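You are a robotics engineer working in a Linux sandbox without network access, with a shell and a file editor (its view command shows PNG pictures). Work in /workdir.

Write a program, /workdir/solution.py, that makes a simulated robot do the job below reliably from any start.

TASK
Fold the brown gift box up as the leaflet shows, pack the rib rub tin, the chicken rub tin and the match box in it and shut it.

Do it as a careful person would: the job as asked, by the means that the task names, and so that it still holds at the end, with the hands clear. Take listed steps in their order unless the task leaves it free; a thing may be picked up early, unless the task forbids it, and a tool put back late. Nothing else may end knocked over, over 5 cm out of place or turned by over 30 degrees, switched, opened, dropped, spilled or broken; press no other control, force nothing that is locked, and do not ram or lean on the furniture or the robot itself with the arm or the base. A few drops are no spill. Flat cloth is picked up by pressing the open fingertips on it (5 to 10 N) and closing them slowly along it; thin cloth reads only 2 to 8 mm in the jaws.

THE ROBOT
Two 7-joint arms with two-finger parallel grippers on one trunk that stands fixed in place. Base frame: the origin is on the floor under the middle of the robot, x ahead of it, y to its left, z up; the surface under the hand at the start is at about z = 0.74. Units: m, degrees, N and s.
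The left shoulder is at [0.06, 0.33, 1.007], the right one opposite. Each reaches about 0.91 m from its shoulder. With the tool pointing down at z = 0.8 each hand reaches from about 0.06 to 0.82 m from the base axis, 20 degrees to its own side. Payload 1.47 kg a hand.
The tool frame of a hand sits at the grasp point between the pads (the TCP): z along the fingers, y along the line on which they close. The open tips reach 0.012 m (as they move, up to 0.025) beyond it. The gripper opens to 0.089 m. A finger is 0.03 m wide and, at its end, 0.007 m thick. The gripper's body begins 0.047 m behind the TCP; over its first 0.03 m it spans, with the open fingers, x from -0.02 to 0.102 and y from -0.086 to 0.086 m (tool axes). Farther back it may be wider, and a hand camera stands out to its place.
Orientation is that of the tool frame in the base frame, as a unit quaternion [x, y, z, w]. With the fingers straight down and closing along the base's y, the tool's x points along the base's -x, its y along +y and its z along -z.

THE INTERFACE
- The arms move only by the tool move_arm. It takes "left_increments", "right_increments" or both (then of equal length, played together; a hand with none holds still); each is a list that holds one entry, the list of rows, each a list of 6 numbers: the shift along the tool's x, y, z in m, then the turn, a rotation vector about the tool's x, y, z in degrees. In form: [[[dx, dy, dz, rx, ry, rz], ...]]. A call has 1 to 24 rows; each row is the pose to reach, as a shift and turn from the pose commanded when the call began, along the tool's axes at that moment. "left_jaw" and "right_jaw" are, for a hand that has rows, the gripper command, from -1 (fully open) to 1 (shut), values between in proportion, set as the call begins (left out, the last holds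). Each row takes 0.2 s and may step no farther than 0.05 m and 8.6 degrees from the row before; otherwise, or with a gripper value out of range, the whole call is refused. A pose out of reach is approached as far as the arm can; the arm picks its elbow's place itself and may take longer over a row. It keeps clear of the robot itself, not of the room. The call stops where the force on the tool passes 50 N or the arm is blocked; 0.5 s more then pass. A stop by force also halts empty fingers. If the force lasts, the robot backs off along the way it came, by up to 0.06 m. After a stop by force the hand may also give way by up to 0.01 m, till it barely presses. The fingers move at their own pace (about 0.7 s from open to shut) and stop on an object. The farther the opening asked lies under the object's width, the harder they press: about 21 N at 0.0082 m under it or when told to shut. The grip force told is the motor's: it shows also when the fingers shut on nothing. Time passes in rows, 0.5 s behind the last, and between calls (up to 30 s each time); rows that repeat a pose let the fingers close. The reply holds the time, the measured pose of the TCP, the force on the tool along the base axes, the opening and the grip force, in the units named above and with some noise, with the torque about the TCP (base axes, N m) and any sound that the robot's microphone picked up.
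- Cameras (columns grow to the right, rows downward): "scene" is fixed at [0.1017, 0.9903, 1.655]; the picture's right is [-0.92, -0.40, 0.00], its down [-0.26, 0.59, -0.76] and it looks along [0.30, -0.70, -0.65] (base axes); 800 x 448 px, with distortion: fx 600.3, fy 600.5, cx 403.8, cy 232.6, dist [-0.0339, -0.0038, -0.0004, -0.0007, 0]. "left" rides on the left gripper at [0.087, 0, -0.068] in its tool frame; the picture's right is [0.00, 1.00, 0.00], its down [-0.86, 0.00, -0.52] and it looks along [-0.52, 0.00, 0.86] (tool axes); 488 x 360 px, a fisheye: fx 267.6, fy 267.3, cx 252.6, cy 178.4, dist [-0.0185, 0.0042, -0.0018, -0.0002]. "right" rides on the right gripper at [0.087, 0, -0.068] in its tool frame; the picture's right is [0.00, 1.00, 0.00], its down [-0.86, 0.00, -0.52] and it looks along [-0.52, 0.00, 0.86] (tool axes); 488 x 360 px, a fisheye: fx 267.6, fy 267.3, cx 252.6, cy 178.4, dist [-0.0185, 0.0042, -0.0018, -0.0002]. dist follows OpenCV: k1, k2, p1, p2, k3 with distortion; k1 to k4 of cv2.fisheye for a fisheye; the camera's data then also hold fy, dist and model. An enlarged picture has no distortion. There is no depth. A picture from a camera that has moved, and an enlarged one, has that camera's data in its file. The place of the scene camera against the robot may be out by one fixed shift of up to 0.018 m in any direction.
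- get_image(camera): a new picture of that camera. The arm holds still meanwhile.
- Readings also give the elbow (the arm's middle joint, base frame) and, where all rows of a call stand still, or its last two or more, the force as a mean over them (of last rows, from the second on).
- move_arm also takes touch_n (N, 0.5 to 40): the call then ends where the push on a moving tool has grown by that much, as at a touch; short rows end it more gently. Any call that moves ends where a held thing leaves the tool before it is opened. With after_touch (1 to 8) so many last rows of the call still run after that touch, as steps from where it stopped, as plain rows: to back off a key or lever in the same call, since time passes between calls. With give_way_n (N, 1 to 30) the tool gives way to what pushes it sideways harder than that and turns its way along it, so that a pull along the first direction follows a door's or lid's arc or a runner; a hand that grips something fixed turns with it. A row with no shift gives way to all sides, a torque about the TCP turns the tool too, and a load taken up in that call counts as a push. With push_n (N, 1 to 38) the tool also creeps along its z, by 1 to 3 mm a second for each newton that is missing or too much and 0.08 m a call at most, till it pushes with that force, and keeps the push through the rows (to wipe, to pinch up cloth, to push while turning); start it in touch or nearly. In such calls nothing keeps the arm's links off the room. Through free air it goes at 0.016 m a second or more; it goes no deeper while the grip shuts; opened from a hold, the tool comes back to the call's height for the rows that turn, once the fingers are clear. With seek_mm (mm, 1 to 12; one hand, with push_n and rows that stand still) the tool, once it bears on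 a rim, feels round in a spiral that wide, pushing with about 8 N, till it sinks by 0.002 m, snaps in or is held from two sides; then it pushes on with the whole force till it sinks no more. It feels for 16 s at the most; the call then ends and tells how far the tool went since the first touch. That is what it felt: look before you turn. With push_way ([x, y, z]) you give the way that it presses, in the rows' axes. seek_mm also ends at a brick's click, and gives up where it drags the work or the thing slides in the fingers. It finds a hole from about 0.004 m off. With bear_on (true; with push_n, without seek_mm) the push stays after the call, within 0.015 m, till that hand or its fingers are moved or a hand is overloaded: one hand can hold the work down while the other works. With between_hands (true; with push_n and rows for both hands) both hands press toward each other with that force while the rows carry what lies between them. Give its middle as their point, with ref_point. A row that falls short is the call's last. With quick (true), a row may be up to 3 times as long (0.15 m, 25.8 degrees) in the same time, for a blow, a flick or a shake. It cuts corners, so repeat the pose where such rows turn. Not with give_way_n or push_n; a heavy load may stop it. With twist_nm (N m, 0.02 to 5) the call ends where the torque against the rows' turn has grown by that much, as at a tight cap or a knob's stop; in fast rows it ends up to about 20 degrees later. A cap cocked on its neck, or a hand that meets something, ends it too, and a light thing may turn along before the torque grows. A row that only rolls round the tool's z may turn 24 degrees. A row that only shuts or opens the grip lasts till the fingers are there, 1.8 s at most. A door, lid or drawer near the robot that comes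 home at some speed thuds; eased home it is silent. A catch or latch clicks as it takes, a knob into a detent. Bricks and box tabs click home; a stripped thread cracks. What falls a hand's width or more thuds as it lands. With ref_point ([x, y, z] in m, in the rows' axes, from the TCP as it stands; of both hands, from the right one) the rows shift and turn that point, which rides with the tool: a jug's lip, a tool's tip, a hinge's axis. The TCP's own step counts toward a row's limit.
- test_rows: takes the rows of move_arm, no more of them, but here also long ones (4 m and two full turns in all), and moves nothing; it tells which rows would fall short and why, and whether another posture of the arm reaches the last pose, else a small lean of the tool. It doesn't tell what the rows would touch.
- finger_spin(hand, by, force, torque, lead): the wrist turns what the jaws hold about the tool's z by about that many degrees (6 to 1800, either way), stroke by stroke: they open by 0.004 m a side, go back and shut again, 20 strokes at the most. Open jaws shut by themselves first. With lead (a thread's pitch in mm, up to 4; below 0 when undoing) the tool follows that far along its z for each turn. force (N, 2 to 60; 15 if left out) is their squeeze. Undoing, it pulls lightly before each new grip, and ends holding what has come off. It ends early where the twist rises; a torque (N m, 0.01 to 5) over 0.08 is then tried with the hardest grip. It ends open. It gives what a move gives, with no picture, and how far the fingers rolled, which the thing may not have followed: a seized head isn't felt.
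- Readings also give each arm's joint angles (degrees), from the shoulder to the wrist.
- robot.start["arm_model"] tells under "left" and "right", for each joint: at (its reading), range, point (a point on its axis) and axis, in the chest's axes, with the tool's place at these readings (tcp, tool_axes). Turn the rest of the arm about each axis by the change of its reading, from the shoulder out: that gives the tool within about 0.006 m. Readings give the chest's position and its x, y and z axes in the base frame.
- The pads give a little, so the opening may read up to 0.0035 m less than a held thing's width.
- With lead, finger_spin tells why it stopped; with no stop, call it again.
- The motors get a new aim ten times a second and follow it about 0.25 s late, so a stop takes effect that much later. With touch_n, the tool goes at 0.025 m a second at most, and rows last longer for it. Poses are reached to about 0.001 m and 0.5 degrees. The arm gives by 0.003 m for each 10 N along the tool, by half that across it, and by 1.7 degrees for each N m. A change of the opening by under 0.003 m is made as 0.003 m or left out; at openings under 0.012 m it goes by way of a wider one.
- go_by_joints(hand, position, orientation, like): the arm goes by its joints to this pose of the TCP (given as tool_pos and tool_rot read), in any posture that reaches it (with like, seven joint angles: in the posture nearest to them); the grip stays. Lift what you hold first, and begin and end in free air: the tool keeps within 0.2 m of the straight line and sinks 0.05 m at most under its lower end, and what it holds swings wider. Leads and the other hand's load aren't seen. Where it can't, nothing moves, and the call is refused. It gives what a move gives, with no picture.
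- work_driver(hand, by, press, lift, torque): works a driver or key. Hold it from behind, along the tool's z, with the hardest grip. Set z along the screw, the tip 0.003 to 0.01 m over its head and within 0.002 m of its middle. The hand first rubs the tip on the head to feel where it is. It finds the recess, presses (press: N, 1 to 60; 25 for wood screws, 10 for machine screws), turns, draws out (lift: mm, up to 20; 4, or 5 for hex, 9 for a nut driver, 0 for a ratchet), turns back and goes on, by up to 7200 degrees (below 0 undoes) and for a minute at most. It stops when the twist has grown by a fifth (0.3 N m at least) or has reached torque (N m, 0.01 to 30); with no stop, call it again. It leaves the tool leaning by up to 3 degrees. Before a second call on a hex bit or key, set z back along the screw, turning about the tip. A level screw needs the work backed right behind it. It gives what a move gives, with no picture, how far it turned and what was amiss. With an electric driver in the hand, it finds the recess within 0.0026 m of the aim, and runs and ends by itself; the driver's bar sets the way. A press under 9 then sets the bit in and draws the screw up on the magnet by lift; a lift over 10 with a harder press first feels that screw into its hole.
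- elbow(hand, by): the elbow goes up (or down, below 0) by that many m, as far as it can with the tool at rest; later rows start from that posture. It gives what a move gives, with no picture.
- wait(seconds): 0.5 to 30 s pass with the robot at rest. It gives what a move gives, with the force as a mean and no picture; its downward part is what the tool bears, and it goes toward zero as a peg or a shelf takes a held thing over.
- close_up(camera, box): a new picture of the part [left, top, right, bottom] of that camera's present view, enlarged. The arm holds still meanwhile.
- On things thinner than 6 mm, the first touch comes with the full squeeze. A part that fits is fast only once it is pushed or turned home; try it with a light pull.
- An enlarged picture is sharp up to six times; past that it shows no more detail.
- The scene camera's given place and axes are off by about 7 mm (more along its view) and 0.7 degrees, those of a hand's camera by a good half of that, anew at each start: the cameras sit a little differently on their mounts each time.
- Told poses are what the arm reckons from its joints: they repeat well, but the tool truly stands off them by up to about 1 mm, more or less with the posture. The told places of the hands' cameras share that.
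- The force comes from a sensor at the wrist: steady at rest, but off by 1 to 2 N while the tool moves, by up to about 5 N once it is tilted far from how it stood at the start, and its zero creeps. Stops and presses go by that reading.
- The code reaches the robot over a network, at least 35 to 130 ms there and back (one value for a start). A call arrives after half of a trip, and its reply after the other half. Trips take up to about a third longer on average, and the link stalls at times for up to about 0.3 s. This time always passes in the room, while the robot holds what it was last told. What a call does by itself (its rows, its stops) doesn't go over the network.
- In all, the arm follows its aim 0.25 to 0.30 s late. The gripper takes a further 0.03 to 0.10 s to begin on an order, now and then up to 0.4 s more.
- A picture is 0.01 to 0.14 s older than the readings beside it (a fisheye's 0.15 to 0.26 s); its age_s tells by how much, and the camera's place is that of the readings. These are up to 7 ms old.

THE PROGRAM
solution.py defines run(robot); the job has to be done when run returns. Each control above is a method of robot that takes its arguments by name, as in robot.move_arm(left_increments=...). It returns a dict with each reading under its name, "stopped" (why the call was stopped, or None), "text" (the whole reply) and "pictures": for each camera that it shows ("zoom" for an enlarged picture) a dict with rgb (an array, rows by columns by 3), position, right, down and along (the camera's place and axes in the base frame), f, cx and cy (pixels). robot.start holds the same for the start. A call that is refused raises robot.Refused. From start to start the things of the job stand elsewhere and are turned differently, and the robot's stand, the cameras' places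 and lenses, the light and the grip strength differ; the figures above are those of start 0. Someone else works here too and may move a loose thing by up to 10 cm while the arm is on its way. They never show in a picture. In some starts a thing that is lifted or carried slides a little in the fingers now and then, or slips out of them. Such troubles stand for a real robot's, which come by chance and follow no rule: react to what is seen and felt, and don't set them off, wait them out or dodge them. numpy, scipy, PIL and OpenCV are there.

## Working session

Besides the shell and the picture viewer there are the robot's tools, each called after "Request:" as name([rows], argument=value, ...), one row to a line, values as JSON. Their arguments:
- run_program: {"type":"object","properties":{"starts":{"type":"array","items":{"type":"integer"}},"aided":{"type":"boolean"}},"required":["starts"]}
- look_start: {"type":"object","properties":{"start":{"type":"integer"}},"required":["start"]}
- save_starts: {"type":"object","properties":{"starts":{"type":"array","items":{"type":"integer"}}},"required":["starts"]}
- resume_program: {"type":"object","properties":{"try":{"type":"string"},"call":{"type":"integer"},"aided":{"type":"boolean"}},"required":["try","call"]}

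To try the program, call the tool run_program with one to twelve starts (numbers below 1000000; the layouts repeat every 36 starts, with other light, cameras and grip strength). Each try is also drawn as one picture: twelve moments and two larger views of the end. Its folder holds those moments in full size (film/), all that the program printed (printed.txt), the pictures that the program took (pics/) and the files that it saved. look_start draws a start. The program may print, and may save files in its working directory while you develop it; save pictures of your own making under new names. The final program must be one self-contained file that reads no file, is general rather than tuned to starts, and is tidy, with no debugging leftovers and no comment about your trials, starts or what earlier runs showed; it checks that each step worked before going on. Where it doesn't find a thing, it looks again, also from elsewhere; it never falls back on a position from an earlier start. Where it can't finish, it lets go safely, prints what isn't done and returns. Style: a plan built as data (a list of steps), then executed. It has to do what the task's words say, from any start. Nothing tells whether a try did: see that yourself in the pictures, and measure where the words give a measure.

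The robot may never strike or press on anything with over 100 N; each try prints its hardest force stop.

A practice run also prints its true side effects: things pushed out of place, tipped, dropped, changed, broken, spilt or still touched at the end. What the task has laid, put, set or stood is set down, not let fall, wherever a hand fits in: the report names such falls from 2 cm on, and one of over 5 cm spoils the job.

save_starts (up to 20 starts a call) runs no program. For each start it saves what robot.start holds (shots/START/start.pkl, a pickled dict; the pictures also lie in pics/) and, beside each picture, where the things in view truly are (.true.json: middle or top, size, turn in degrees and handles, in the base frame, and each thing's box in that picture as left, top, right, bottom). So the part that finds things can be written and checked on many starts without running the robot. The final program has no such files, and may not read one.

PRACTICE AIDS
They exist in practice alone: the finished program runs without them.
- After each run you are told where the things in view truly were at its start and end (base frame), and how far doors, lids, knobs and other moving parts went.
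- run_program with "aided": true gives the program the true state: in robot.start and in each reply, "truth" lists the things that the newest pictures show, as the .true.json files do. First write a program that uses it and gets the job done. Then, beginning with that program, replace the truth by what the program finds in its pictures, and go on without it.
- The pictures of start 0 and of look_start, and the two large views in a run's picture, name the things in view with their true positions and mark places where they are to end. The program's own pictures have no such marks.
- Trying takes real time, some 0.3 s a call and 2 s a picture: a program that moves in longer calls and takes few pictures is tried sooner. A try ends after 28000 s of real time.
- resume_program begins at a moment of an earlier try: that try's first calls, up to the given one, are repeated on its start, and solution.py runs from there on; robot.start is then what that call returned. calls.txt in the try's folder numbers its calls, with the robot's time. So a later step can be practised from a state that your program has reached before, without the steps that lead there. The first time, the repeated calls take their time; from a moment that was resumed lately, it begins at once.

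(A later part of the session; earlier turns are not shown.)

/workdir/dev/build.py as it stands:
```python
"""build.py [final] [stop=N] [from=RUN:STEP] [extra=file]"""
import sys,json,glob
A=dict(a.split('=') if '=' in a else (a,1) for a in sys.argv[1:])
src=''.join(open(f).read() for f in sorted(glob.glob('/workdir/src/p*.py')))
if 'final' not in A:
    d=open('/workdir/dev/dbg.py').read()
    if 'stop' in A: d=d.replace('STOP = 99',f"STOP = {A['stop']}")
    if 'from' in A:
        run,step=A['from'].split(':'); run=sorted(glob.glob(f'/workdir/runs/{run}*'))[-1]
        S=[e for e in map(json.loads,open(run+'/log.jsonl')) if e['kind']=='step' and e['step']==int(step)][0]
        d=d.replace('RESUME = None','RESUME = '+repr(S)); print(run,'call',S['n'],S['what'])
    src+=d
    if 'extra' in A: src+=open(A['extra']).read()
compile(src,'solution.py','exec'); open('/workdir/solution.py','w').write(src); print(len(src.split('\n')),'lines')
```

```bash
cd /workdir && python3 dev/rep.py 061_start153 8 10 -v | cut -c1-170 | grep -vE "stand_by|take_hold:91[23]" | sed -n 22,140p
```

```text
  #195 328s draw_back:890 l e=[0, 0, 0] 0.3 F=[-1, 0, 0] o=30.8 r e=[-1, 0, 0] 0.1 F=[0, 0, 0] o=0.0  | [495, -1, 741] -90.0 
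  #200 look 488/1 x8 at [496, -1] -90 err [1, 0] 0.1  | 
  #203 346s take_hold:914 l e=[0, 0, 0] 0.1 F=[0, 0, 0] o=2.7  | [496, -1, 742] -90.0 
  #206 look 280/0 at [497, 0] -90 err [1, 1] 0.0  | 
  #207 350s fold_ear:1144 r e=[0, 0, 0] 0.2 F=[0, 0, 0] o=0.0  | [496, 0, 742] -90.0 
  #208 352s fold_ear:1145 r e=[0, -1, 0] 0.1 F=[1, 0, 0] o=0.0  | [496, -1, 742] -90.0 
  #209 355s fold_ear:1146 r e=[-1, 1, 0] 0.2 F=[0, 0, 0] o=0.0  | [497, 1, 742] -89.0 rbe=166 bw=64
  #210 358s fold_ear:1147 r e=[0, 0, 0] 0.2 F=[0, 1, 0] o=0.0  | [496, 0, 742] -90.0 rbe=85
  #214 look 280/1 at [496, 0] -90 err [0, 0] -1.0  | 
  #215 365s fold_ear:1144 r e=[0, 0, 0] 0.2 F=[1, 1, 0] o=0.0  | [496, 0, 742] -90.0 
  #216 367s fold_ear:1145 r e=[0, 0, -1] 0.3 F=[0, 1, 0] o=0.0  | [496, 0, 742] -90.0 
  #217 370s fold_ear:1146 r e=[1, -1, 0] 0.4 F=[3, -2, 2] o=0.0  | [494, -1, 742] -90.0 rfe=172
  #218 373s fold_ear:1147 r e=[0, 0, 0] 0.3 F=[0, 1, 0] o=0.0  | [496, 0, 742] -90.0 rfe=94
  #222 look 286/0 at [496, 0] -90 err [0, 0] -0.1  | 
  #223 384s hold_ears:943 r e=[0, 0, 0] 0.2 F=[0, 0, 0] o=0.0  | [496, 0, 742] -90.0 
  #224 386s hold_ears:944 r e=[0, 0, 0] 0.3 F=[0, 1, 0] o=55.2  | [496, 0, 742] -90.0 
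  #225 387s hold_ears:945 r e=[-1, 0, 0] 0.3 F=[0, 1, 0] o=3.2  | [496, 0, 742] -90.0 rbe=90
  #226 389s hold_ears:947 r e=[1, 1, 4] 0.9 F=[-2, -1, 7] o=2.7  | [496, 0, 742] -90.0 bw=86
  #227 392s hold_ears:948 l e=[0, 0, 0] 0.5 F=[-1, 0, 1] o=2.7 r e=[0, 0, 0] 0.4 F=[0, 0, 0] o=40.0  | [496, 0, 742] -90.0 rbe=85 fw=77 bw=76
  #228 393s hold_ears:949 r e=[0, 0, -1] 0.3 F=[0, 0, 0] o=3.2  | [496, 0, 742] -90.0 rfe=90 rbe=90
  #229 394s hold_ears:951 l e=[-1, 0, 0] 0.2 F=[-2, 0, 2] o=3.2 r e=[1, 0, 0] 0.3 F=[2, 0, 1] o=3.2  | [496, 0, 742] -90.0 fw=89 bw=86
  #230 395s hold_ears:953 r e=[0, 1, 6] 0.3 F=[-2, -1, 13] o=3.2 q=[-9, 28, 36, 123, -29, 36, -133]  | [495, 1, 742] -90.0 
  #231 397s hold_ears:954 r e=[0, 0, -1] 0.2 F=[1, 0, 0] o=3.2  | [495, 0, 743] -90.0 
  #232 398s draw_back:887 l e=[0, 0, 0] 0.3 F=[-1, 0, 0] o=30.8  | [494, 0, 742] -90.0 
  #233 400s draw_back:890 l e=[-1, 0, 0] 0.1 F=[0, 0, 0] o=30.8  | [494, 0, 742] -90.0 
  #237 look 241/3 at [495, -2] -90 err [1, -2] -0.1  | 
  #238 409s raise_side:1160 l e=[0, 0, 0] 0.1 F=[-1, 0, 1] o=30.8  | [494, 0, 742] -90.0 
  #239 410s raise_side:1161 l e=[0, 0, 0] 0.2 F=[-1, 0, 0] o=0.0 r e=[0, 0, 0] 0.2 F=[0, 0, 0] o=2.7  | [495, -3, 763] -90.0 row=9
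  #240 412s raise_side:1162 l e=[0, 0, 0] 0.1 F=[-1, 0, 1] o=0.0  | [495, -3, 763] -90.0 
  #241 415s raise_side:1165 l e=[0, 0, 0] 0.2 F=[-1, 1, 0] o=0.0 r e=[0, 0, 0] 0.1 F=[0, 0, 0] o=3.2  | [495, 0, 744] -90.0 row=0 liw=5 lwt=6 low=86
  #242 416s roll_side:1190 l e=[0, 0, 1] 0.2 F=[0, 2, 3] o=59.6  | [494, -1, 742] -89.0 lwt=38 liw=14 low=90 lbe=90
  #243 418s roll_side:1194 l e=[0, -1, 1] 0.2 F=[0, 0, 4] o=60.0  | [493, 0, 742] -89.0 lwt=99 liw=26
  #244 419s roll_side:1195 l e=[0, 0, 0] 0.1 F=[0, -1, 2] o=40.4  | [494, 1, 742] -89.0 liw=41
  #245 420s draw_back:887 l e=[0, 0, 1] 0.1 F=[-1, 0, 1] o=68.4 r e=[0, 0, 0] 0.2 F=[0, 0, 0] o=30.8  | [494, 4, 741] -89.0 rbe=85 lwt=93 liw=31 fw=85
  #246 422s draw_back:890 l e=[-1, 0, 0] 0.1 F=[0, 0, 0] o=68.4 r e=[0, 0, 0] 0.2 F=[0, 1, 0] o=30.8  | [493, 8, 741] -90.0 liw=18 lwt=53 low=49
  #251 look 436/0 x8 at [494, 8] -90 err [1, 0] -0.3 fr-14 | 
  #254 439s take_hold:914 l e=[0, 0, 0] 0.2 F=[-1, 0, 0] o=2.7  | [494, 7, 742] -90.0 
  #257 look 190/12 at [495, 9] -90 err [1, 2] -0.1  | 
  #258 446s hold_ears:943 r e=[0, 0, 0] 0.1 F=[0, 0, 0] o=30.8  | [494, 8, 742] -90.0 
  #259 448s hold_ears:944 r e=[0, 0, 0] 0.1 F=[0, 0, 0] o=54.8  | [494, 8, 742] -90.0 bw=74
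  #260 450s hold_ears:945 r e=[0, 0, 0] 0.1 F=[0, 0, 0] o=3.2  | [494, 8, 742] -90.0 rbe=91
  #261 451s hold_ears:947 r e=[0, 0, 3] 0.4 F=[-2, 0, 6] o=3.2  | [494, 8, 742] -90.0 bw=84
  #262 454s hold_ears:948 l e=[0, 0, 0] 0.1 F=[-1, 0, 0] o=2.7 r e=[1, 0, 0] 0.3 F=[0, 0, 0] o=40.0  | [496, 8, 742] -90.0 rbe=85 fw=78 bw=76
  #263 455s hold_ears:949 r e=[0, 0, 0] 0.2 F=[0, 0, 0] o=3.2  | [496, 8, 742] -90.0 rbe=91
  #264 456s hold_ears:951 l e=[0, 1, 0] 0.3 F=[-1, 1, 0] o=2.7 r e=[1, 0, 1] 0.2 F=[2, 0, 2] o=3.2  | [496, 8, 742] -90.0 fw=89
  #265 458s hold_ears:953 r e=[0, 2, 6] 0.3 F=[-2, 0, 14] o=3.2 q=[-6, 28, 35, 123, -28, 36, -132]  | [494, 9, 742] -90.0 
  #266 459s hold_ears:954 r e=[0, 0, -1] 0.2 F=[1, 0, 0] o=3.2  | [495, 8, 743] -90.0 
  #267 460s draw_back:887 l e=[-1, 0, 0] 0.2 F=[-1, 0, 0] o=30.8  | [495, 9, 742] -90.0 
  #268 462s draw_back:890 l e=[0, 0, 1] 0.2 F=[-1, 0, 0] o=30.8  | [495, 9, 742] -90.0 bw=89
  #272 look 207/0 at [495, 10] -90 err [0, 1] -0.1  | 
  #273 470s roll_side:1192 l e=[0, 0, 0] 0.1 F=[-1, 0, 0] o=30.8  | [495, 9, 742] -90.0 
  #274 474s roll_side:1193 l e=[0, 1, 1] 0.2 F=[0, 2, 2] o=86.8  | [495, 7, 742] -90.0 low=77 lbe=88
  #275 475s roll_side:1194 l e=[0, -1, 18] 14.1 F=[-1, 0, 1] o=60.0 q=[57, 8, -33, 140, 57, 32, -24] row 3 (left hand): the held thing left the tool; the comman | [494, 8
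  #276 476s roll_side:1194 l e=[0, -1, 0] 0.5 F=[-1, -1, 3] o=60.4  | [494, 9, 742] -90.0 lwt=63 liw=68 low=85
  #277 477s roll_side:1195 l e=[0, 0, 0] 0.4 F=[0, -2, 1] o=40.8  | [495, 12, 742] -90.0 rbe=88 liw=73 lwt=71
  #278 478s seat_side:1170 l e=[0, 0, 0] 0.2 F=[-1, 0, 1] o=40.8  | [495, 10, 742] -90.0 liw=65 low=89 lwt=92
  #279 480s seat_side:1172 l e=[0, 0, -1] 0.3 F=[0, -1, 0] o=30.0  | [495, 10, 742] -90.0 liw=71
  #280 481s seat_side:1172 l e=[0, -2, 1] 0.3 F=[-1, -3, 0] o=24.4  | [495, 12, 742] -91.0 liw=82 lwt=85
  #281 482s seat_side:1173 l e=[1, 0, 1] 0.3 F=[-1, 0, 3] o=9.2  | [495, 10, 742] -90.0 liw=109 lwt=71
  #282 483s seat_side:1175 l e=[0, 0, 0] 0.1 F=[-1, 0, 0] o=70.4  | [495, 9, 742] -90.0 liw=101 lwt=78
  #283 486s seat_side:1178 l e=[0, -2, -5] 0.4 F=[-6, 2, 15] o=70.4  heard: click, click | [495, 9, 741] -90.0 liw=93 lwt=87
  #284 486s roll_side:1199 l e=[0, -1, 0] 0.2 F=[-1, 1, 0] o=70.4  | [495, 9, 742] -90.0 
## 9 roll the right side wall in t=486 n=284
  #285 488s hold_side:968 l e=[1, 0, 0] 0.2 F=[-1, -2, 0] o=9.6  | [495, 10, 742] -90.0 
  #286 489s draw_back:887 r e=[0, 0, -1] 0.2 F=[0, 0, 0] o=30.8  | [495, 11, 742] -90.0 rbe=85
  #287 491s draw_back:890 r e=[0, 0, 0] 0.3 F=[1, 0, 0] o=30.8  | [495, 11, 742] -90.0 
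  #291 look 214/0 at [498, 10] -90 err [2, -1] -0.2  | 
  #292 502s raise_side:1160 r e=[0, 0, 0] 0.2 F=[0, 1, 0] o=30.8  | [496, 11, 742] -90.0 
  #293 503s raise_side:1161 l e=[0, 0, 0] 0.2 F=[-1, 0, 0] o=9.6 r e=[0, 0, 0] 0.2 F=[1, 0, 0] o=0.0  | [495, 13, 762] -90.0 
  #294 504s raise_side:1162 r e=[-1, 0, 0] 0.3 F=[1, 0, 0] o=0.0  | [496, 14, 762] -90.0 
  #295 508s raise_side:1165 l e=[1, 1, 0] 0.4 F=[-1, 1, 0] o=9.6 r e=[0, 0, 0] 0.1 F=[0, 0, 0] o=0.0  | [497, 12, 743] -90.0 riw=6 rwt=6 row=85
  #296 509s roll_side:1190 r e=[0, 0, 1] 0.3 F=[0, -1, 1] o=59.6  | [496, 12, 742] -90.0 rwt=37 riw=14 row=90 rbe=90
  #297 511s roll_side:1194 r e=[1, 0, 1] 0.3 F=[0, 1, 3] o=60.0  | [496, 12, 742] -90.0 rwt=100 riw=27
  #298 512s roll_side:1195 r e=[0, 1, 0] 0.2 F=[1, 2, 1] o=40.8  | [496, 11, 742] -90.0 riw=43
  #299 513s draw_back:887 l e=[1, 1, 0] 0.3 F=[-1, 0, 0] o=37.6 r e=[-1, 0, 1] 0.2 F=[0, 0, 1] o=68.8  | [496, 11, 741] -90.0 rwt=95 riw=32
  #300 516s draw_back:890 l e=[1, 0, 0] 0.3 F=[-1, 0, 0] o=37.6 r e=[0, 1, 0] 0.1 F=[0, 0, 0] o=68.8  | [494, 8, 741] -89.0 riw=19 rwt=54 row=49 rbe=86
  #305 look 472/0 x8 at [495, 7] -89 err [1, -1] -0.0  | 
  #306 525s hold_side:965 l e=[-1, 1, -1] 0.2 F=[-1, 0, 0] o=37.6  | [494, 8, 741] -89.0 
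  #307 527s hold_side:966 l e=[-1, 0, -1] 0.3 F=[-1, 0, 0] o=40.8  | [494, 8, 741] -89.0 
  #308 529s hold_side:968 l e=[0, 0, -1] 0.3 F=[-1, 0, 0] o=9.6  | [495, 7, 742] -89.0 
  #311 look 213/0 at [495, 5] -89 err [0, -2] -0.2  | 
  #312 534s roll_side:1192 r e=[0, 0, 0] 0.2 F=[1, 1, 0] o=68.8  | [495, 7, 742] -89.0 
  #313 538s roll_side:1193 r e=[0, 0, 0] 0.2 F=[1, 0, 1] o=84.8  | [495, 8, 742] -89.0 row=80 rbe=89
  #314 539s roll_side:1194 r e=[0, 1, 2] 0.3 F=[0, 2, 3] o=60.8  | [495, 7, 742] -89.0 rwt=78 riw=51 row=86
  #315 540s roll_side:1195 r e=[0, 1, 0] 0.2 F=[1, 2, 0] o=40.0  | [495, 7, 742] -89.0 rwt=82 riw=63
  #316 542s seat_side:1170 r e=[0, 0, 1] 0.3 F=[0, 1, 0] o=39.6  | [495, 7, 742] -89.0 riw=60 row=89 rwt=98
  #317 543s seat_side:1172 r e=[0, 1, 0] 0.4 F=[0, 3, -1] o=30.4  | [496, 6, 742] -89.0 riw=64
  #318 545s seat_side:1172 r e=[0, 2, 1] 0.4 F=[0, 5, 0] o=23.2  | [495, 5, 742] -89.0 riw=85 rwt=83
  #319 546s seat_side:1173 r e=[0, 1, 1] 0.4 F=[0, 3, 1] o=9.2  | [495, 7, 742] -89.0 riw=109 rwt=71
  #320 547s seat_side:1175 r e=[0, 0, 0] 0.1 F=[0, 0, 0] o=70.4  | [495, 8, 742] -89.0 riw=99 rwt=80
  #321 549s seat_side:1178 r e=[0, 2, -5] 0.5 F=[-4, 0, 14] o=70.4  heard: click, click | [495, 8, 742] -89.0 riw=92 rwt=87
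  #322 550s roll_side:1199 r e=[-1, 0, -2] 0.1 F=[0, 1, 0] o=70.4  | [495, 8, 742] -89.0 
## 10 end t=550 n=322
```

```bash
cd /workdir && python3 dev/build.py && rm -rf /tmp/src_ctx12 && cp -r src /tmp/src_ctx12
```

```text
1574 lines
```

Request:
run_program(starts=[156,157,158,159,160,161,162,163,164,165,166,167], aided=true)

```text
start 156: the program ran to its end; ended at 578 s after 332 calls; force stops 0; side effects: none; picture: runs/062_start156/film.png
truly, at the start (base frame, m): brown gift box middle [0.487, -0.042, 0.741], turned -94.0 degrees; rib rub tin middle [0.479, -0.463, 0.748], turned 100.0 degrees; brown gift box inside top [0.491, -0.043, 0.743], turned -94.0 degrees; chicken rub tin middle [0.592, -0.363, 0.748], turned 80.0 degrees; match box middle [0.486, 0.392, 0.748], turned 79.0 degrees; brown gift box left outer wall middle [0.498, 0.102, 0.741], turned to 0.0 degrees (shut 90.0, open 0.0); brown gift box left front ear middle [0.396, 0.1, 0.741], turned to -0.0 degrees (shut 90.0, open 0.0); brown gift box left wall top middle [0.501, 0.142, 0.741], turned to 0.0 degrees (shut 90.0, open 0.0); brown gift box front wall middle [0.384, -0.034, 0.741], turned to 0.0 degrees (shut 90.0, open 0.0); brown gift box right inner wall middle [0.47, -0.266, 0.741], turned to 0.0 degrees (shut 90.0, open 0.0); brown gift box left inner wall middle [0.504, 0.181, 0.741], turned to 0.0 degrees (shut 90.0, open 0.0); brown gift box right wall top middle [0.473, -0.227, 0.741], turned to 0.0 degrees (shut 90.0, open 0.0); brown gift box left back ear middle [0.599, 0.084, 0.741], turned to 0.0 degrees (shut 90.0, open 0.0); brown gift box right outer wall middle [0.476, -0.187, 0.741], turned to -0.0 degrees (shut 90.0, open 0.0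); brown gift box right front ear middle [0.375, -0.169, 0.741], turned to -0.0 degrees (shut 90.0, open 0.0); brown gift box back wall middle [0.59, -0.05, 0.741], turned to -0.0 degrees (shut 90.0, open 0.0)
truly, at the end (base frame, m): brown gift box right wall top middle [0.476, -0.105, 0.815], turned to 87.7 degrees (shut 90.0, open 0.0); brown gift box left wall top middle [0.477, 0.106, 0.815], turned to 87.3 degrees (shut 90.0, open 0.0); brown gift box right outer wall middle [0.476, -0.108, 0.778], turned to 89.6 degrees (shut 90.0, open 0.0); brown gift box right lid wing middle [0.476, -0.097, 0.786], turned to 89.2 degrees (shut 90.0, open 0.0); brown gift box left lid wing middle [0.477, 0.098, 0.786], turned to 89.2 degrees (shut 90.0, open 0.0); brown gift box left outer wall middle [0.477, 0.109, 0.778], turned to 89.6 degrees (shut 90.0, open 0.0); brown gift box right inner wall middle [0.476, -0.101, 0.779], turned to 91.7 degrees (shut 90.0, open 0.0); brown gift box left inner wall middle [0.477, 0.102, 0.779], turned to 92.1 degrees (shut 90.0, open 0.0); brown gift box tuck flap middle [0.413, 0.001, 0.78], turned to 89.8 degrees (shut 90.0, open 0.0); brown gift box front wall middle [0.41, 0.001, 0.778], turned to 89.3 degrees (shut 90.0, open 0.0); brown gift box lid middle [0.477, 0.001, 0.814], turned to 89.8 degrees (shut 90.0, open 0.0); brown gift box back wall middle [0.542, 0.0, 0.778], turned to 91.0 degrees (shut 90.0, open 0.0)
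truly, parts that move: brown gift box left outer wall turns from 90 (shut) to 0 (open) degrees: 0 at the start, -0.1 to 90.3 on the way, 89.6 at the end; brown gift box left front ear turns from 90 (shut) to 0 (open) degrees: -0 at the start, -1 to 172 on the way, 89.6 at the end; brown gift box left wall top turns from 90 (shut) to 0 (open) degrees: 0 at the start, 0 to 99.5 on the way, 87.3 at the end; brown gift box front wall turns from 90 (shut) to 0 (open) degrees: 0 at the start, 0 to 91.5 on the way, 89.3 at the end; brown gift box right inner wall turns from 90 (shut) to 0 (open) degrees: 0 at the start, 0 to 108.9 on the way, 91.7 at the end; brown gift box left inner wall turns from 90 (shut) to 0 (open) degrees: 0 at the start, 0 to 109.5 on the way, 92.1 at the end; brown gift box right wall top turns from 90 (shut) to 0 (open) degrees: 0 at the start, 0 to 99.5 on the way, 87.7 at the end; brown gift box left back ear turns from 90 (shut) to 0 (open) degrees: 0 at the start, -3.8 to 164.4 on the way, 89.6 at the end
end 578.0

start 157: the program ran to its end; ended at 599 s after 350 calls; force stops 0; side effects: none; picture: runs/062_start157/film.png
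truly, at the start (base frame, m): brown gift box middle [0.467, 0.087, 0.741], turned -120.0 degrees; rib rub tin middle [0.434, -0.283, 0.748], turned 102.0 degrees; brown gift box inside top [0.471, 0.085, 0.743], turned -120.0 degrees; chicken rub tin middle [0.584, -0.312, 0.748], turned 118.0 degrees; match box middle [0.556, 0.461, 0.748], turned 143.0 degrees; brown gift box front wall middle [0.378, 0.138, 0.741], turned to 0.0 degrees (shut 90.0, open 0.0); brown gift box left front ear middle [0.446, 0.255, 0.741], turned to -0.0 degrees (shut 90.0, open 0.0); brown gift box left outer wall middle [0.539, 0.213, 0.741], turned to 0.0 degrees (shut 90.0, open 0.0); brown gift box right inner wall middle [0.356, -0.107, 0.741], turned to 0.0 degrees (shut 90.0, open 0.0); brown gift box right wall top middle [0.375, -0.073, 0.741], turned to 0.0 degrees (shut 90.0, open 0.0); brown gift box right outer wall middle [0.395, -0.039, 0.741], turned to 0.0 degrees (shut 90.0, open 0.0); brown gift box left wall top middle [0.559, 0.247, 0.741], turned to 0.0 degrees (shut 90.0, open 0.0); brown gift box right back ear middle [0.488, -0.081, 0.741], turned to 0.0 degrees (shut 90.0, open 0.0); brown gift box back wall middle [0.557, 0.036, 0.741], turned to -0.0 degrees (shut 90.0, open 0.0); brown gift box right front ear middle [0.312, 0.02, 0.741], turned to -0.0 degrees (shut 90.0, open 0.0); brown gift box left back ear middle [0.623, 0.154, 0.741], turned to 0.0 degrees (shut 90.0, open 0.0)
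truly, at the end (base frame, m): brown gift box left wall top middle [0.478, 0.106, 0.815], turned to 86.6 degrees (shut 90.0, open 0.0); brown gift box right wall top middle [0.48, -0.105, 0.815], turned to 87.2 degrees (shut 90.0, open 0.0); brown gift box left outer wall middle [0.478, 0.109, 0.778], turned to 89.6 degrees (shut 90.0, open 0.0); brown gift box left lid wing middle [0.478, 0.098, 0.786], turned to 89.2 degrees (shut 90.0, open 0.0); brown gift box right outer wall middle [0.48, -0.108, 0.778], turned to 89.6 degrees (shut 90.0, open 0.0); brown gift box right lid wing middle [0.48, -0.097, 0.786], turned to 89.2 degrees (shut 90.0, open 0.0); brown gift box left inner wall middle [0.478, 0.102, 0.779], turned to 92.8 degrees (shut 90.0, open 0.0); brown gift box right inner wall middle [0.48, -0.101, 0.779], turned to 92.2 degrees (shut 90.0, open 0.0); brown gift box front wall middle [0.412, 0.0, 0.778], turned to 89.3 degrees (shut 90.0, open 0.0); brown gift box lid middle [0.479, 0.001, 0.813], turned to 90.0 degrees (shut 90.0, open 0.0)
truly, parts that move: brown gift box front wall turns from 90 (shut) to 0 (open) degrees: 0 at the start, 0 to 91.3 on the way, 89.3 at the end; brown gift box left front ear turns from 90 (shut) to 0 (open) degrees: -0 at the start, -1 to 172 on the way, 89.6 at the end; brown gift box left outer wall turns from 90 (shut) to 0 (open) degrees: 0 at the start, 0 to 90.3 on the way, 89.6 at the end; brown gift box right inner wall turns from 90 (shut) to 0 (open) degrees: 0 at the start, 0 to 109.3 on the way, 92.2 at the end; brown gift box right wall top turns from 90 (shut) to 0 (open) degrees: 0 at the start, 0 to 99.7 on the way, 87.2 at the end; brown gift box right outer wall turns from 90 (shut) to 0 (open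) degrees: 0 at the start, 0 to 90.3 on the way, 89.6 at the end; brown gift box left wall top turns from 90 (shut) to 0 (open) degrees: 0 at the start, -0.1 to 99.7 on the way, 86.6 at the end; brown gift box right back ear turns from 90 (shut) to 0 (open) degrees: 0 at the start, -1 to 171.3 on the way, 89.6 at the end
end 598.1

start 158: the program ran to its end; ended at 485 s after 282 calls; force stops 0; side effects: none; picture: runs/062_start158/film.png
truly, at the start (base frame, m): brown gift box middle [0.463, 0.106, 0.741], turned -99.0 degrees; rib rub tin middle [0.361, -0.317, 0.748], turned 57.0 degrees; brown gift box inside top [0.467, 0.106, 0.743], turned -99.0 degrees; chicken rub tin middle [0.37, -0.195, 0.748], turned -33.0 degrees; match box middle [0.481, 0.466, 0.748], turned 59.0 degrees; brown gift box left front ear middle [0.385, 0.256, 0.741], turned to -0.0 degrees (shut 90.0, open 0.0); brown gift box right inner wall middle [0.428, -0.115, 0.741], turned to 0.0 degrees (shut 90.0, open 0.0); brown gift box left outer wall middle [0.487, 0.249, 0.741], turned to 0.0 degrees (shut 90.0, open 0.0); brown gift box front wall middle [0.362, 0.123, 0.741], turned to 0.0 degrees (shut 90.0, open 0.0); brown gift box right wall top middle [0.434, -0.076, 0.741], turned to 0.0 degrees (shut 90.0, open 0.0); brown gift box left wall top middle [0.493, 0.289, 0.741], turned to 0.0 degrees (shut 90.0, open 0.0); brown gift box right outer wall middle [0.44, -0.037, 0.741], turned to -0.0 degrees (shut 90.0, open 0.0); brown gift box left inner wall middle [0.499, 0.328, 0.741], turned to 0.0 degrees (shut 90.0, open 0.0); brown gift box right back ear middle [0.542, -0.043, 0.741], turned to 0.0 degrees (shut 90.0, open 0.0); brown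 gift box left back ear middle [0.585, 0.223, 0.741], turned to 0.0 degrees (shut 90.0, open 0.0); brown gift box right front ear middle [0.342, -0.011, 0.741], turned to -0.0 degrees (shut 90.0, open 0.0)
truly, at the end (base frame, m): brown gift box middle [0.392, 0.163, 0.804], turned -34.0 degrees; rib rub tin middle [0.361, -0.317, 0.748], turned 57.0 degrees; brown gift box inside top [0.394, 0.165, 0.801], turned -34.0 degrees; chicken rub tin middle [0.413, -0.436, 0.748], turned -33.0 degrees; match box middle [0.481, 0.466, 0.748], turned 59.0 degrees; brown gift box front wall middle [0.395, 0.167, 0.889], turned to 70.9 degrees (shut 90.0, open 0.0); brown gift box right front ear middle [0.499, 0.118, 0.867], turned to 72.1 degrees (shut 90.0, open 0.0); brown gift box left front ear middle [0.317, 0.242, 0.865], turned to 86.6 degrees (shut 90.0, open 0.0); brown gift box left inner wall middle [0.326, 0.301, 0.832], turned to 74.0 degrees (shut 90.0, open 0.0); brown gift box left wall top middle [0.29, 0.296, 0.823], turned to 21.0 degrees (shut 90.0, open 0.0); brown gift box left outer wall middle [0.296, 0.259, 0.813], turned to 47.2 degrees (shut 90.0, open 0.0); brown gift box right outer wall middle [0.512, 0.082, 0.804], turned to 0.3 degrees (shut 90.0, open 0.0); brown gift box right back ear middle [0.52, 0.145, 0.772], turned to 68.1 degrees (shut 90.0, open 0.0); brown gift box lid middle [0.483, 0.296, 0.751], turned to 1.0 degrees (shut 90.0, open 0.0); brown gift box left back ear middle [0.334, 0.271, 0.773], turned to 82.8 degrees (shut 90.0, open 0.0); brown gift box right wall top middle [0.546, 0.06, 0.804], turned to -0.1 degrees (shut 90.0, open 0.0)
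truly, parts that move: brown gift box left front ear turns from 90 (shut) to 0 (open) degrees: -0 at the start, -1 to 172 on the way, 86.6 at the end; brown gift box right inner wall turns from 90 (shut) to 0 (open) degrees: 0 at the start, 0 to 2.4 on the way, 0.1 at the end; brown gift box left outer wall turns from 90 (shut) to 0 (open) degrees: 0 at the start, -0.7 to 91.2 on the way, 47.2 at the end; brown gift box front wall turns from 90 (shut) to 0 (open) degrees: 0 at the start, 0 to 91.2 on the way, 70.9 at the end; brown gift box right wall top turns from 90 (shut) to 0 (open) degrees: 0 at the start, -0.1 to 2.7 on the way, -0.1 at the end; brown gift box left wall top turns from 90 (shut) to 0 (open) degrees: 0 at the start, 0 to 43.9 on the way, 21 at the end; brown gift box right outer wall turns from 90 (shut) to 0 (open) degrees: -0 at the start, -0 to 9.7 on the way, 0.3 at the end; brown gift box left inner wall turns from 90 (shut) to 0 (open) degrees: 0 at the start, 0 to 133.5 on the way, 74 at the end
Could not roll the left side wall in: the left hand did not get hold of the side wall.
Could not roll the left side wall in: the arm was at the end of its reach.
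Could not roll the left side wall in: the arm was at the end of its reach.
Could not roll the left side wall in: the left hand did not get hold of the side wall.
Could not roll the left side wall in: the left hand did not get hold of the side wall.
Could not roll the left side wall in: the box is not in view.
GAVE UP at 8

start 159: the program ran to its end; ended at 639 s after 387 calls; force stops 0; side effects: none; picture: runs/062_start159/film.png
truly, at the start (base frame, m): brown gift box middle [0.505, 0.045, 0.741], turned -58.0 degrees; rib rub tin middle [0.494, -0.285, 0.748], turned 120.0 degrees; brown gift box inside top [0.509, 0.047, 0.743], turned -58.0 degrees; chicken rub tin middle [0.824, -0.176, 0.748], turned 63.0 degrees; match box middle [0.474, 0.388, 0.748], turned -152.0 degrees; brown gift box left outer wall middle [0.429, 0.168, 0.741], turned to 0.0 degrees (shut 90.0, open 0.0); brown gift box left back ear middle [0.52, 0.214, 0.741], turned to 0.0 degrees (shut 90.0, open 0.0); brown gift box left wall top middle [0.408, 0.202, 0.741], turned to 0.0 degrees (shut 90.0, open 0.0); brown gift box left inner wall middle [0.387, 0.236, 0.741], turned to 0.0 degrees (shut 90.0, open 0.0); brown gift box back wall middle [0.593, 0.1, 0.741], turned to -0.0 degrees (shut 90.0, open 0.0); brown gift box left front ear middle [0.348, 0.106, 0.741], turned to -0.0 degrees (shut 90.0, open 0.0); brown gift box left lid wing middle [0.614, 0.259, 0.741], turned to 0.0 degrees (shut 90.0, open 0.0); brown gift box front wall middle [0.418, -0.009, 0.741], turned to 0.0 degrees (shut 90.0, open 0.0); brown gift box lid middle [0.679, 0.153, 0.741], turned to -0.0 degrees (shut 90.0, open 0.0); brown gift box right back ear middle [0.663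, -0.016, 0.741], turned to 0.0 degrees (shut 90.0, open 0.0); brown gift box right outer wall middle [0.582, -0.078, 0.741], turned to -0.0 degrees (shut 90.0, open 0.0)
truly, at the end (base frame, m): brown gift box left wall top middle [0.475, 0.105, 0.815], turned to 87.5 degrees (shut 90.0, open 0.0); brown gift box right wall top middle [0.478, -0.106, 0.815], turned to 87.3 degrees (shut 90.0, open 0.0); brown gift box left outer wall middle [0.475, 0.108, 0.778], turned to 89.6 degrees (shut 90.0, open 0.0); brown gift box left lid wing middle [0.475, 0.097, 0.786], turned to 89.2 degrees (shut 90.0, open 0.0); brown gift box right lid wing middle [0.477, -0.098, 0.786], turned to 89.2 degrees (shut 90.0, open 0.0); brown gift box right outer wall middle [0.478, -0.109, 0.778], turned to 89.6 degrees (shut 90.0, open 0.0); brown gift box left inner wall middle [0.475, 0.101, 0.779], turned to 91.9 degrees (shut 90.0, open 0.0); brown gift box right inner wall middle [0.477, -0.102, 0.779], turned to 92.1 degrees (shut 90.0, open 0.0); brown gift box front wall middle [0.409, -0.001, 0.778], turned to 89.3 degrees (shut 90.0, open 0.0); brown gift box lid middle [0.477, -0.001, 0.813], turned to 89.9 degrees (shut 90.0, open 0.0); brown gift box back wall middle [0.542, 0.0, 0.778], turned to 91.0 degrees (shut 90.0, open 0.0)
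truly, parts that move: brown gift box left outer wall turns from 90 (shut) to 0 (open) degrees: 0 at the start, -0.1 to 90.3 on the way, 89.6 at the end; brown gift box left back ear turns from 90 (shut) to 0 (open) degrees: 0 at the start, -5.6 to 169.2 on the way, 89.6 at the end; brown gift box left wall top turns from 90 (shut) to 0 (open) degrees: 0 at the start, 0 to 99.5 on the way, 87.5 at the end; brown gift box left inner wall turns from 90 (shut) to 0 (open) degrees: 0 at the start, 0 to 109.4 on the way, 91.9 at the end; brown gift box back wall turns from 90 (shut) to 0 (open) degrees: -0 at the start, -0 to 91.1 on the way, 91 at the end; brown gift box left front ear turns from 90 (shut) to 0 (open) degrees: -0 at the start, -1 to 172 on the way, 89.6 at the end; brown gift box left lid wing turns from 90 (shut) to 0 (open) degrees: 0 at the start, -0.9 to 165.1 on the way, 89.2 at the end; brown gift box front wall turns from 90 (shut) to 0 (open) degrees: 0 at the start, 0 to 91 on the way, 89.3 at the end
Could not pack the rib rub tin: the right hand lost its hold.
Could not pack the chicken rub tin: the right hand lost its hold.
end 638.6

start 160: the program ran to its end; ended at 635 s after 360 calls; force stops 0; side effects: none; picture: runs/062_start160/film.png
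truly, at the start (base frame, m): brown gift box middle [0.553, 0.165, 0.741], turned -140.0 degrees; rib rub tin middle [0.526, -0.279, 0.748], turned 72.0 degrees; brown gift box inside top [0.555, 0.162, 0.743], turned -140.0 degrees; chicken rub tin middle [0.47, -0.149, 0.748], turned -178.0 degrees; match box middle [0.446, 0.414, 0.748], turned -86.0 degrees; brown gift box right back ear middle [0.515, 0.0, 0.741], turned to 0.0 degrees (shut 90.0, open 0.0); brown gift box right lid wing middle [0.589, -0.072, 0.741], turned to 0.0 degrees (shut 90.0, open 0.0); brown gift box right inner wall middle [0.381, 0.021, 0.741], turned to 0.0 degrees (shut 90.0, open 0.0); brown gift box right wall top middle [0.411, 0.046, 0.741], turned to 0.0 degrees (shut 90.0, open 0.0); brown gift box right outer wall middle [0.442, 0.072, 0.741], turned to 0.0 degrees (shut 90.0, open 0.0); brown gift box right front ear middle [0.384, 0.156, 0.741], turned to -0.0 degrees (shut 90.0, open 0.0); brown gift box front wall middle [0.487, 0.244, 0.741], turned to 0.0 degrees (shut 90.0, open 0.0); brown gift box lid middle [0.684, 0.008, 0.741], turned to 0.0 degrees (shut 90.0, open 0.0); brown gift box back wall middle [0.619, 0.086, 0.741], turned to -0.0 degrees (shut 90.0, open 0.0); brown gift box left front ear middle [0.591, 0.33, 0.741], turned to -0.0 degrees (shut 90.0, open 0.0); brown gift box tuck flap middle [0.747, -0.067, 0.741], turned to -0.0 degrees (shut 90.0, open 0.0)
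truly, at the end (base frame, m): brown gift box left wall top middle [0.476, 0.106, 0.815], turned to 87.1 degrees (shut 90.0, open 0.0); brown gift box right wall top middle [0.478, -0.104, 0.815], turned to 88.7 degrees (shut 90.0, open 0.0); brown gift box left lid wing middle [0.476, 0.098, 0.786], turned to 89.2 degrees (shut 90.0, open 0.0); brown gift box left outer wall middle [0.476, 0.109, 0.778], turned to 89.6 degrees (shut 90.0, open 0.0); brown gift box right lid wing middle [0.478, -0.097, 0.786], turned to 89.2 degrees (shut 90.0, open 0.0); brown gift box right outer wall middle [0.478, -0.108, 0.778], turned to 89.6 degrees (shut 90.0, open 0.0); brown gift box left inner wall middle [0.476, 0.102, 0.779], turned to 92.3 degrees (shut 90.0, open 0.0); brown gift box right inner wall middle [0.478, -0.101, 0.779], turned to 90.7 degrees (shut 90.0, open 0.0); brown gift box front wall middle [0.41, 0.0, 0.778], turned to 89.3 degrees (shut 90.0, open 0.0); brown gift box lid middle [0.477, 0.001, 0.814], turned to 89.8 degrees (shut 90.0, open 0.0); brown gift box back wall middle [0.543, 0.001, 0.778], turned to 91.0 degrees (shut 90.0, open 0.0)
truly, parts that move: brown gift box right back ear turns from 90 (shut) to 0 (open) degrees: 0 at the start, -0.9 to 172 on the way, 89.6 at the end; brown gift box right lid wing turns from 90 (shut) to 0 (open) degrees: 0 at the start, 0 to 165.9 on the way, 89.2 at the end; brown gift box right inner wall turns from 90 (shut) to 0 (open) degrees: 0 at the start, 0 to 109.1 on the way, 90.7 at the end; brown gift box right wall top turns from 90 (shut) to 0 (open) degrees: 0 at the start, 0 to 99.6 on the way, 88.7 at the end; brown gift box right outer wall turns from 90 (shut) to 0 (open) degrees: 0 at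 the start, 0 to 90.3 on the way, 89.6 at the end; brown gift box right front ear turns from 90 (shut) to 0 (open) degrees: -0 at the start, -1 to 172 on the way, 89.6 at the end; brown gift box front wall turns from 90 (shut) to 0 (open) degrees: 0 at the start, 0 to 90.7 on the way, 89.3 at the end; brown gift box lid turns from 90 (shut) to 0 (open) degrees: 0 at the start, -6.4 to 89.8 on the way, 89.8 at the end
Could not pack the match box: a finger came down on the match box.
end 634.3

start 161: the program ran to its end; ended at 555 s after 345 calls; force stops 0; side effects: none; picture: runs/062_start161/film.png
truly, at the start (base frame, m): brown gift box middle [0.43, 0.109, 0.741], turned -98.0 degrees; rib rub tin middle [0.622, -0.225, 0.748], turned 124.0 degrees; brown gift box inside top [0.434, 0.108, 0.743], turned -98.0 degrees; chicken rub tin middle [0.366, -0.256, 0.748], turned 42.0 degrees; match box middle [0.453, 0.474, 0.748], turned -131.0 degrees; brown gift box left outer wall middle [0.449, 0.252, 0.741], turned to 0.0 degrees (shut 90.0, open 0.0); brown gift box left front ear middle [0.347, 0.256, 0.741], turned to -0.0 degrees (shut 90.0, open 0.0); brown gift box right inner wall middle [0.4, -0.114, 0.741], turned to 0.0 degrees (shut 90.0, open 0.0); brown gift box left wall top middle [0.454, 0.292, 0.741], turned to 0.0 degrees (shut 90.0, open 0.0); brown gift box right wall top middle [0.405, -0.075, 0.741], turned to 0.0 degrees (shut 90.0, open 0.0); brown gift box front wall middle [0.328, 0.122, 0.741], turned to 0.0 degrees (shut 90.0, open 0.0); brown gift box right outer wall middle [0.41, -0.035, 0.741], turned to -0.0 degrees (shut 90.0, open 0.0); brown gift box left back ear middle [0.548, 0.229, 0.741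], turned to 0.0 degrees (shut 90.0, open 0.0); brown gift box left inner wall middle [0.459, 0.331, 0.741], turned to 0.0 degrees (shut 90.0, open 0.0); brown gift box back wall middle [0.532, 0.095, 0.741], turned to -0.0 degrees (shut 90.0, open 0.0); brown gift box right front ear middle [0.311, -0.012, 0.741], turned to -0.0 degrees (shut 90.0, open 0.0)
truly, at the end (base frame, m): brown gift box left wall top middle [0.476, 0.105, 0.815], turned to 87.1 degrees (shut 90.0, open 0.0); brown gift box right wall top middle [0.478, -0.105, 0.815], turned to 87.5 degrees (shut 90.0, open 0.0); brown gift box left outer wall middle [0.476, 0.109, 0.778], turned to 89.6 degrees (shut 90.0, open 0.0); brown gift box left lid wing middle [0.477, 0.098, 0.786], turned to 89.2 degrees (shut 90.0, open 0.0); brown gift box right outer wall middle [0.478, -0.108, 0.778], turned to 89.6 degrees (shut 90.0, open 0.0); brown gift box right lid wing middle [0.478, -0.097, 0.785], turned to 89.2 degrees (shut 90.0, open 0.0); brown gift box left inner wall middle [0.476, 0.102, 0.779], turned to 92.3 degrees (shut 90.0, open 0.0); brown gift box right inner wall middle [0.478, -0.101, 0.779], turned to 91.9 degrees (shut 90.0, open 0.0); brown gift box front wall middle [0.41, 0.0, 0.778], turned to 89.3 degrees (shut 90.0, open 0.0); brown gift box lid middle [0.477, 0.0, 0.813], turned to 90.2 degrees (shut 90.0, open 0.0)
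truly, parts that move: brown gift box left outer wall turns from 90 (shut) to 0 (open) degrees: 0 at the start, 0 to 90.3 on the way, 89.6 at the end; brown gift box left front ear turns from 90 (shut) to 0 (open) degrees: -0 at the start, -0.9 to 172 on the way, 89.6 at the end; brown gift box right inner wall turns from 90 (shut) to 0 (open) degrees: 0 at the start, 0 to 108.6 on the way, 91.9 at the end; brown gift box left wall top turns from 90 (shut) to 0 (open) degrees: 0 at the start, 0 to 99.6 on the way, 87.1 at the end; brown gift box right wall top turns from 90 (shut) to 0 (open) degrees: 0 at the start, 0 to 99.6 on the way, 87.5 at the end; brown gift box front wall turns from 90 (shut) to 0 (open) degrees: 0 at the start, 0 to 91 on the way, 89.3 at the end; brown gift box right outer wall turns from 90 (shut) to 0 (open) degrees: -0 at the start, -0 to 90.3 on the way, 89.6 at the end; brown gift box left back ear turns from 90 (shut) to 0 (open) degrees: 0 at the start, -6 to 166.1 on the way, 89.6 at the end
Could not pack the chicken rub tin: a finger came down on the chicken rub tin.
end 555.1

start 162: the program ran to its end; ended at 777 s after 458 calls; force stops 0; side effects: none; picture: runs/062_start162/film.png
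truly, at the start (base frame, m): brown gift box middle [0.654, -0.082, 0.741], turned 56.0 degrees; rib rub tin middle [0.54, -0.448, 0.748], turned -176.0 degrees; brown gift box inside top [0.65, -0.079, 0.743], turned 56.0 degrees; chicken rub tin middle [0.798, -0.337, 0.748], turned -154.0 degrees; match box middle [0.562, 0.278, 0.748], turned 104.0 degrees; brown gift box left inner wall middle [0.53, -0.268, 0.741], turned to 0.0 degrees (shut 90.0, open 0.0); brown gift box left wall top middle [0.551, -0.236, 0.741], turned to 0.0 degrees (shut 90.0, open 0.0); brown gift box left outer wall middle [0.573, -0.202, 0.741], turned to 0.0 degrees (shut 90.0, open 0.0); brown gift box left back ear middle [0.494, -0.138, 0.741], turned to 0.0 degrees (shut 90.0, open 0.0); brown gift box left front ear middle [0.664, -0.25, 0.741], turned to -0.0 degrees (shut 90.0, open 0.0); brown gift box tuck flap middle [0.402, 0.086, 0.741], turned to -0.0 degrees (shut 90.0, open 0.0); brown gift box lid middle [0.484, 0.032, 0.741], turned to 0.0 degrees (shut 90.0, open 0.0); brown gift box right lid wing middle [0.552, 0.136, 0.741], turned to 0.0 degrees (shut 90.0, open 0.0); brown gift box left lid wing middle [0.414, -0.072, 0.741], turned to 0.0 degrees (shut 90.0, open 0.0); brown gift box back wall middle [0.568, -0.025, 0.741], turned to -0.0 degrees (shut 90.0, open 0.0); brown gift box right back ear middle [0.644, 0.087, 0.741], turned to 0.0 degrees (shut 90.0, open 0.0)
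truly, at the end (base frame, m): brown gift box right wall top middle [0.479, -0.107, 0.815], turned to 87.8 degrees (shut 90.0, open 0.0); brown gift box left wall top middle [0.479, 0.104, 0.815], turned to 87.8 degrees (shut 90.0, open 0.0); brown gift box right lid wing middle [0.479, -0.099, 0.786], turned to 89.2 degrees (shut 90.0, open 0.0); brown gift box right outer wall middle [0.479, -0.11, 0.778], turned to 89.6 degrees (shut 90.0, open 0.0); brown gift box left lid wing middle [0.479, 0.096, 0.786], turned to 89.2 degrees (shut 90.0, open 0.0); brown gift box left outer wall middle [0.479, 0.107, 0.778], turned to 89.6 degrees (shut 90.0, open 0.0); brown gift box right inner wall middle [0.479, -0.103, 0.779], turned to 91.6 degrees (shut 90.0, open 0.0); brown gift box tuck flap middle [0.415, -0.001, 0.78], turned to 90.1 degrees (shut 90.0, open 0.0); brown gift box front wall middle [0.412, -0.001, 0.778], turned to 89.2 degrees (shut 90.0, open 0.0); brown gift box lid middle [0.479, -0.001, 0.814], turned to 89.6 degrees (shut 90.0, open 0.0); brown gift box back wall middle [0.545, -0.002, 0.778], turned to 91.0 degrees (shut 90.0, open 0.0)
truly, parts that move: brown gift box left inner wall turns from 90 (shut) to 0 (open) degrees: 0 at the start, 0 to 109 on the way, 91.6 at the end; brown gift box left wall top turns from 90 (shut) to 0 (open) degrees: 0 at the start, 0 to 99 on the way, 87.8 at the end; brown gift box left outer wall turns from 90 (shut) to 0 (open) degrees: 0 at the start, 0 to 90.3 on the way, 89.6 at the end; brown gift box left back ear turns from 90 (shut) to 0 (open) degrees: 0 at the start, -4.8 to 163.7 on the way, 89.6 at the end; brown gift box left front ear turns from 90 (shut) to 0 (open) degrees: -0 at the start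, -1 to 172 on the way, 89.6 at the end; brown gift box tuck flap turns from 90 (shut) to 0 (open) degrees: -0 at the start, -0 to 110.1 on the way, 90.1 at the end; brown gift box lid turns from 90 (shut) to 0 (open) degrees: 0 at the start, -5.9 to 89.6 on the way, 89.6 at the end; brown gift box right lid wing turns from 90 (shut) to 0 (open) degrees: 0 at the start, 0 to 169.6 on the way, 89.2 at the end
Could not pack the rib rub tin: the right hand lost its hold.
end 776.7

start 163: the program ran to its end; ended at 698 s after 400 calls; force stops 0; side effects: none; picture: runs/062_start163/film.png
truly, at the start (base frame, m): brown gift box middle [0.669, -0.027, 0.741], turned 51.0 degrees; rib rub tin middle [0.474, -0.326, 0.748], turned 133.0 degrees; brown gift box inside top [0.666, -0.025, 0.743], turned 51.0 degrees; chicken rub tin middle [0.701, -0.397, 0.748], turned 96.0 degrees; match box middle [0.729, 0.322, 0.748], turned -70.0 degrees; brown gift box left inner wall middle [0.529, -0.202, 0.741], turned to 0.0 degrees (shut 90.0, open 0.0); brown gift box left wall top middle [0.553, -0.171, 0.741], turned to 0.0 degrees (shut 90.0, open 0.0); brown gift box left outer wall middle [0.578, -0.14, 0.741], turned to 0.0 degrees (shut 90.0, open 0.0); brown gift box left back ear middle [0.505, -0.069, 0.741], turned to 0.0 degrees (shut 90.0, open 0.0); brown gift box left front ear middle [0.664, -0.196, 0.741], turned to -0.0 degrees (shut 90.0, open 0.0); brown gift box tuck flap middle [0.434, 0.162, 0.741], turned to -0.0 degrees (shut 90.0, open 0.0); brown gift box lid middle [0.51, 0.101, 0.741], turned to -0.0 degrees (shut 90.0, open 0.0); brown gift box left lid wing middle [0.431, 0.004, 0.741], turned to 0.0 degrees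 (shut 90.0, open 0.0); brown gift box right lid wing middle [0.587, 0.198, 0.741], turned to 0.0 degrees (shut 90.0, open 0.0); brown gift box back wall middle [0.589, 0.037, 0.741], turned to -0.0 degrees (shut 90.0, open 0.0); brown gift box front wall middle [0.749, -0.092, 0.741], turned to 0.0 degrees (shut 90.0, open 0.0)
truly, at the end (base frame, m): brown gift box left wall top middle [0.501, 0.105, 0.815], turned to 87.2 degrees (shut 90.0, open 0.0); brown gift box right wall top middle [0.504, -0.106, 0.815], turned to 86.2 degrees (shut 90.0, open 0.0); brown gift box left outer wall middle [0.501, 0.108, 0.778], turned to 89.6 degrees (shut 90.0, open 0.0); brown gift box left lid wing middle [0.501, 0.097, 0.786], turned to 89.2 degrees (shut 90.0, open 0.0); brown gift box right outer wall middle [0.504, -0.109, 0.778], turned to 89.6 degrees (shut 90.0, open 0.0); brown gift box right lid wing middle [0.504, -0.098, 0.786], turned to 89.2 degrees (shut 90.0, open 0.0); brown gift box left inner wall middle [0.501, 0.101, 0.779], turned to 92.3 degrees (shut 90.0, open 0.0); brown gift box right inner wall middle [0.504, -0.102, 0.779], turned to 93.2 degrees (shut 90.0, open 0.0); brown gift box front wall middle [0.435, -0.001, 0.778], turned to 89.3 degrees (shut 90.0, open 0.0); brown gift box lid middle [0.503, 0.0, 0.813], turned to 90.0 degrees (shut 90.0, open 0.0); brown gift box back wall middle [0.568, 0.0, 0.778], turned to 91.0 degrees (shut 90.0, open 0.0)
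truly, parts that move: brown gift box left inner wall turns from 90 (shut) to 0 (open) degrees: 0 at the start, 0 to 108.6 on the way, 92.3 at the end; brown gift box left wall top turns from 90 (shut) to 0 (open) degrees: 0 at the start, 0 to 99.6 on the way, 87.2 at the end; brown gift box left outer wall turns from 90 (shut) to 0 (open) degrees: 0 at the start, -0.1 to 90.3 on the way, 89.6 at the end; brown gift box left back ear turns from 90 (shut) to 0 (open) degrees: 0 at the start, -5.3 to 163.2 on the way, 89.6 at the end; brown gift box left front ear turns from 90 (shut) to 0 (open) degrees: -0 at the start, -1 to 172 on the way, 89.6 at the end; brown gift box tuck flap turns from 90 (shut) to 0 (open) degrees: -0 at the start, -1 to 108.4 on the way, 89.6 at the end; brown gift box lid turns from 90 (shut) to 0 (open) degrees: -0 at the start, -6.5 to 90 on the way, 90 at the end; brown gift box left lid wing turns from 90 (shut) to 0 (open) degrees: 0 at the start, 0 to 166.9 on the way, 89.2 at the end
end 697.8

start 164: the program ran to its end; ended at 636 s after 385 calls; force stops 0; side effects: none; picture: runs/062_start164/film.png
truly, at the start (base frame, m): brown gift box middle [0.524, -0.086, 0.741], turned -69.0 degrees; rib rub tin middle [0.479, -0.416, 0.748], turned -34.0 degrees; brown gift box inside top [0.528, -0.085, 0.743], turned -69.0 degrees; chicken rub tin middle [0.677, -0.383, 0.748], turned -3.0 degrees; match box middle [0.565, 0.23, 0.748], turned -167.0 degrees; brown gift box left inner wall middle [0.445, 0.123, 0.741], turned to 0.0 degrees (shut 90.0, open 0.0); brown gift box left wall top middle [0.459, 0.086, 0.741], turned to 0.0 degrees (shut 90.0, open 0.0); brown gift box right front ear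 middle [0.478, -0.249, 0.741], turned to -0.0 degrees (shut 90.0, open 0.0); brown gift box left outer wall middle [0.473, 0.049, 0.741], turned to 0.0 degrees (shut 90.0, open 0.0); brown gift box left front ear middle [0.381, 0.004, 0.741], turned to -0.0 degrees (shut 90.0, open 0.0); brown gift box left back ear middle [0.571, 0.076, 0.741], turned to 0.0 degrees (shut 90.0, open 0.0); brown gift box right wall top middle [0.59, -0.259, 0.741], turned to 0.0 degrees (shut 90.0, open 0.0); brown gift box right outer wall middle [0.576, -0.222, 0.741], turned to -0.0 degrees (shut 90.0, open 0.0); brown gift box right inner wall middle [0.604, -0.296, 0.741], turned to 0.0 degrees (shut 90.0, open 0.0); brown gift box front wall middle [0.428, -0.123, 0.741], turned to 0.0 degrees (shut 90.0, open 0.0); brown gift box left lid wing middle [0.672, 0.103, 0.741], turned to 0.0 degrees (shut 90.0, open 0.0)
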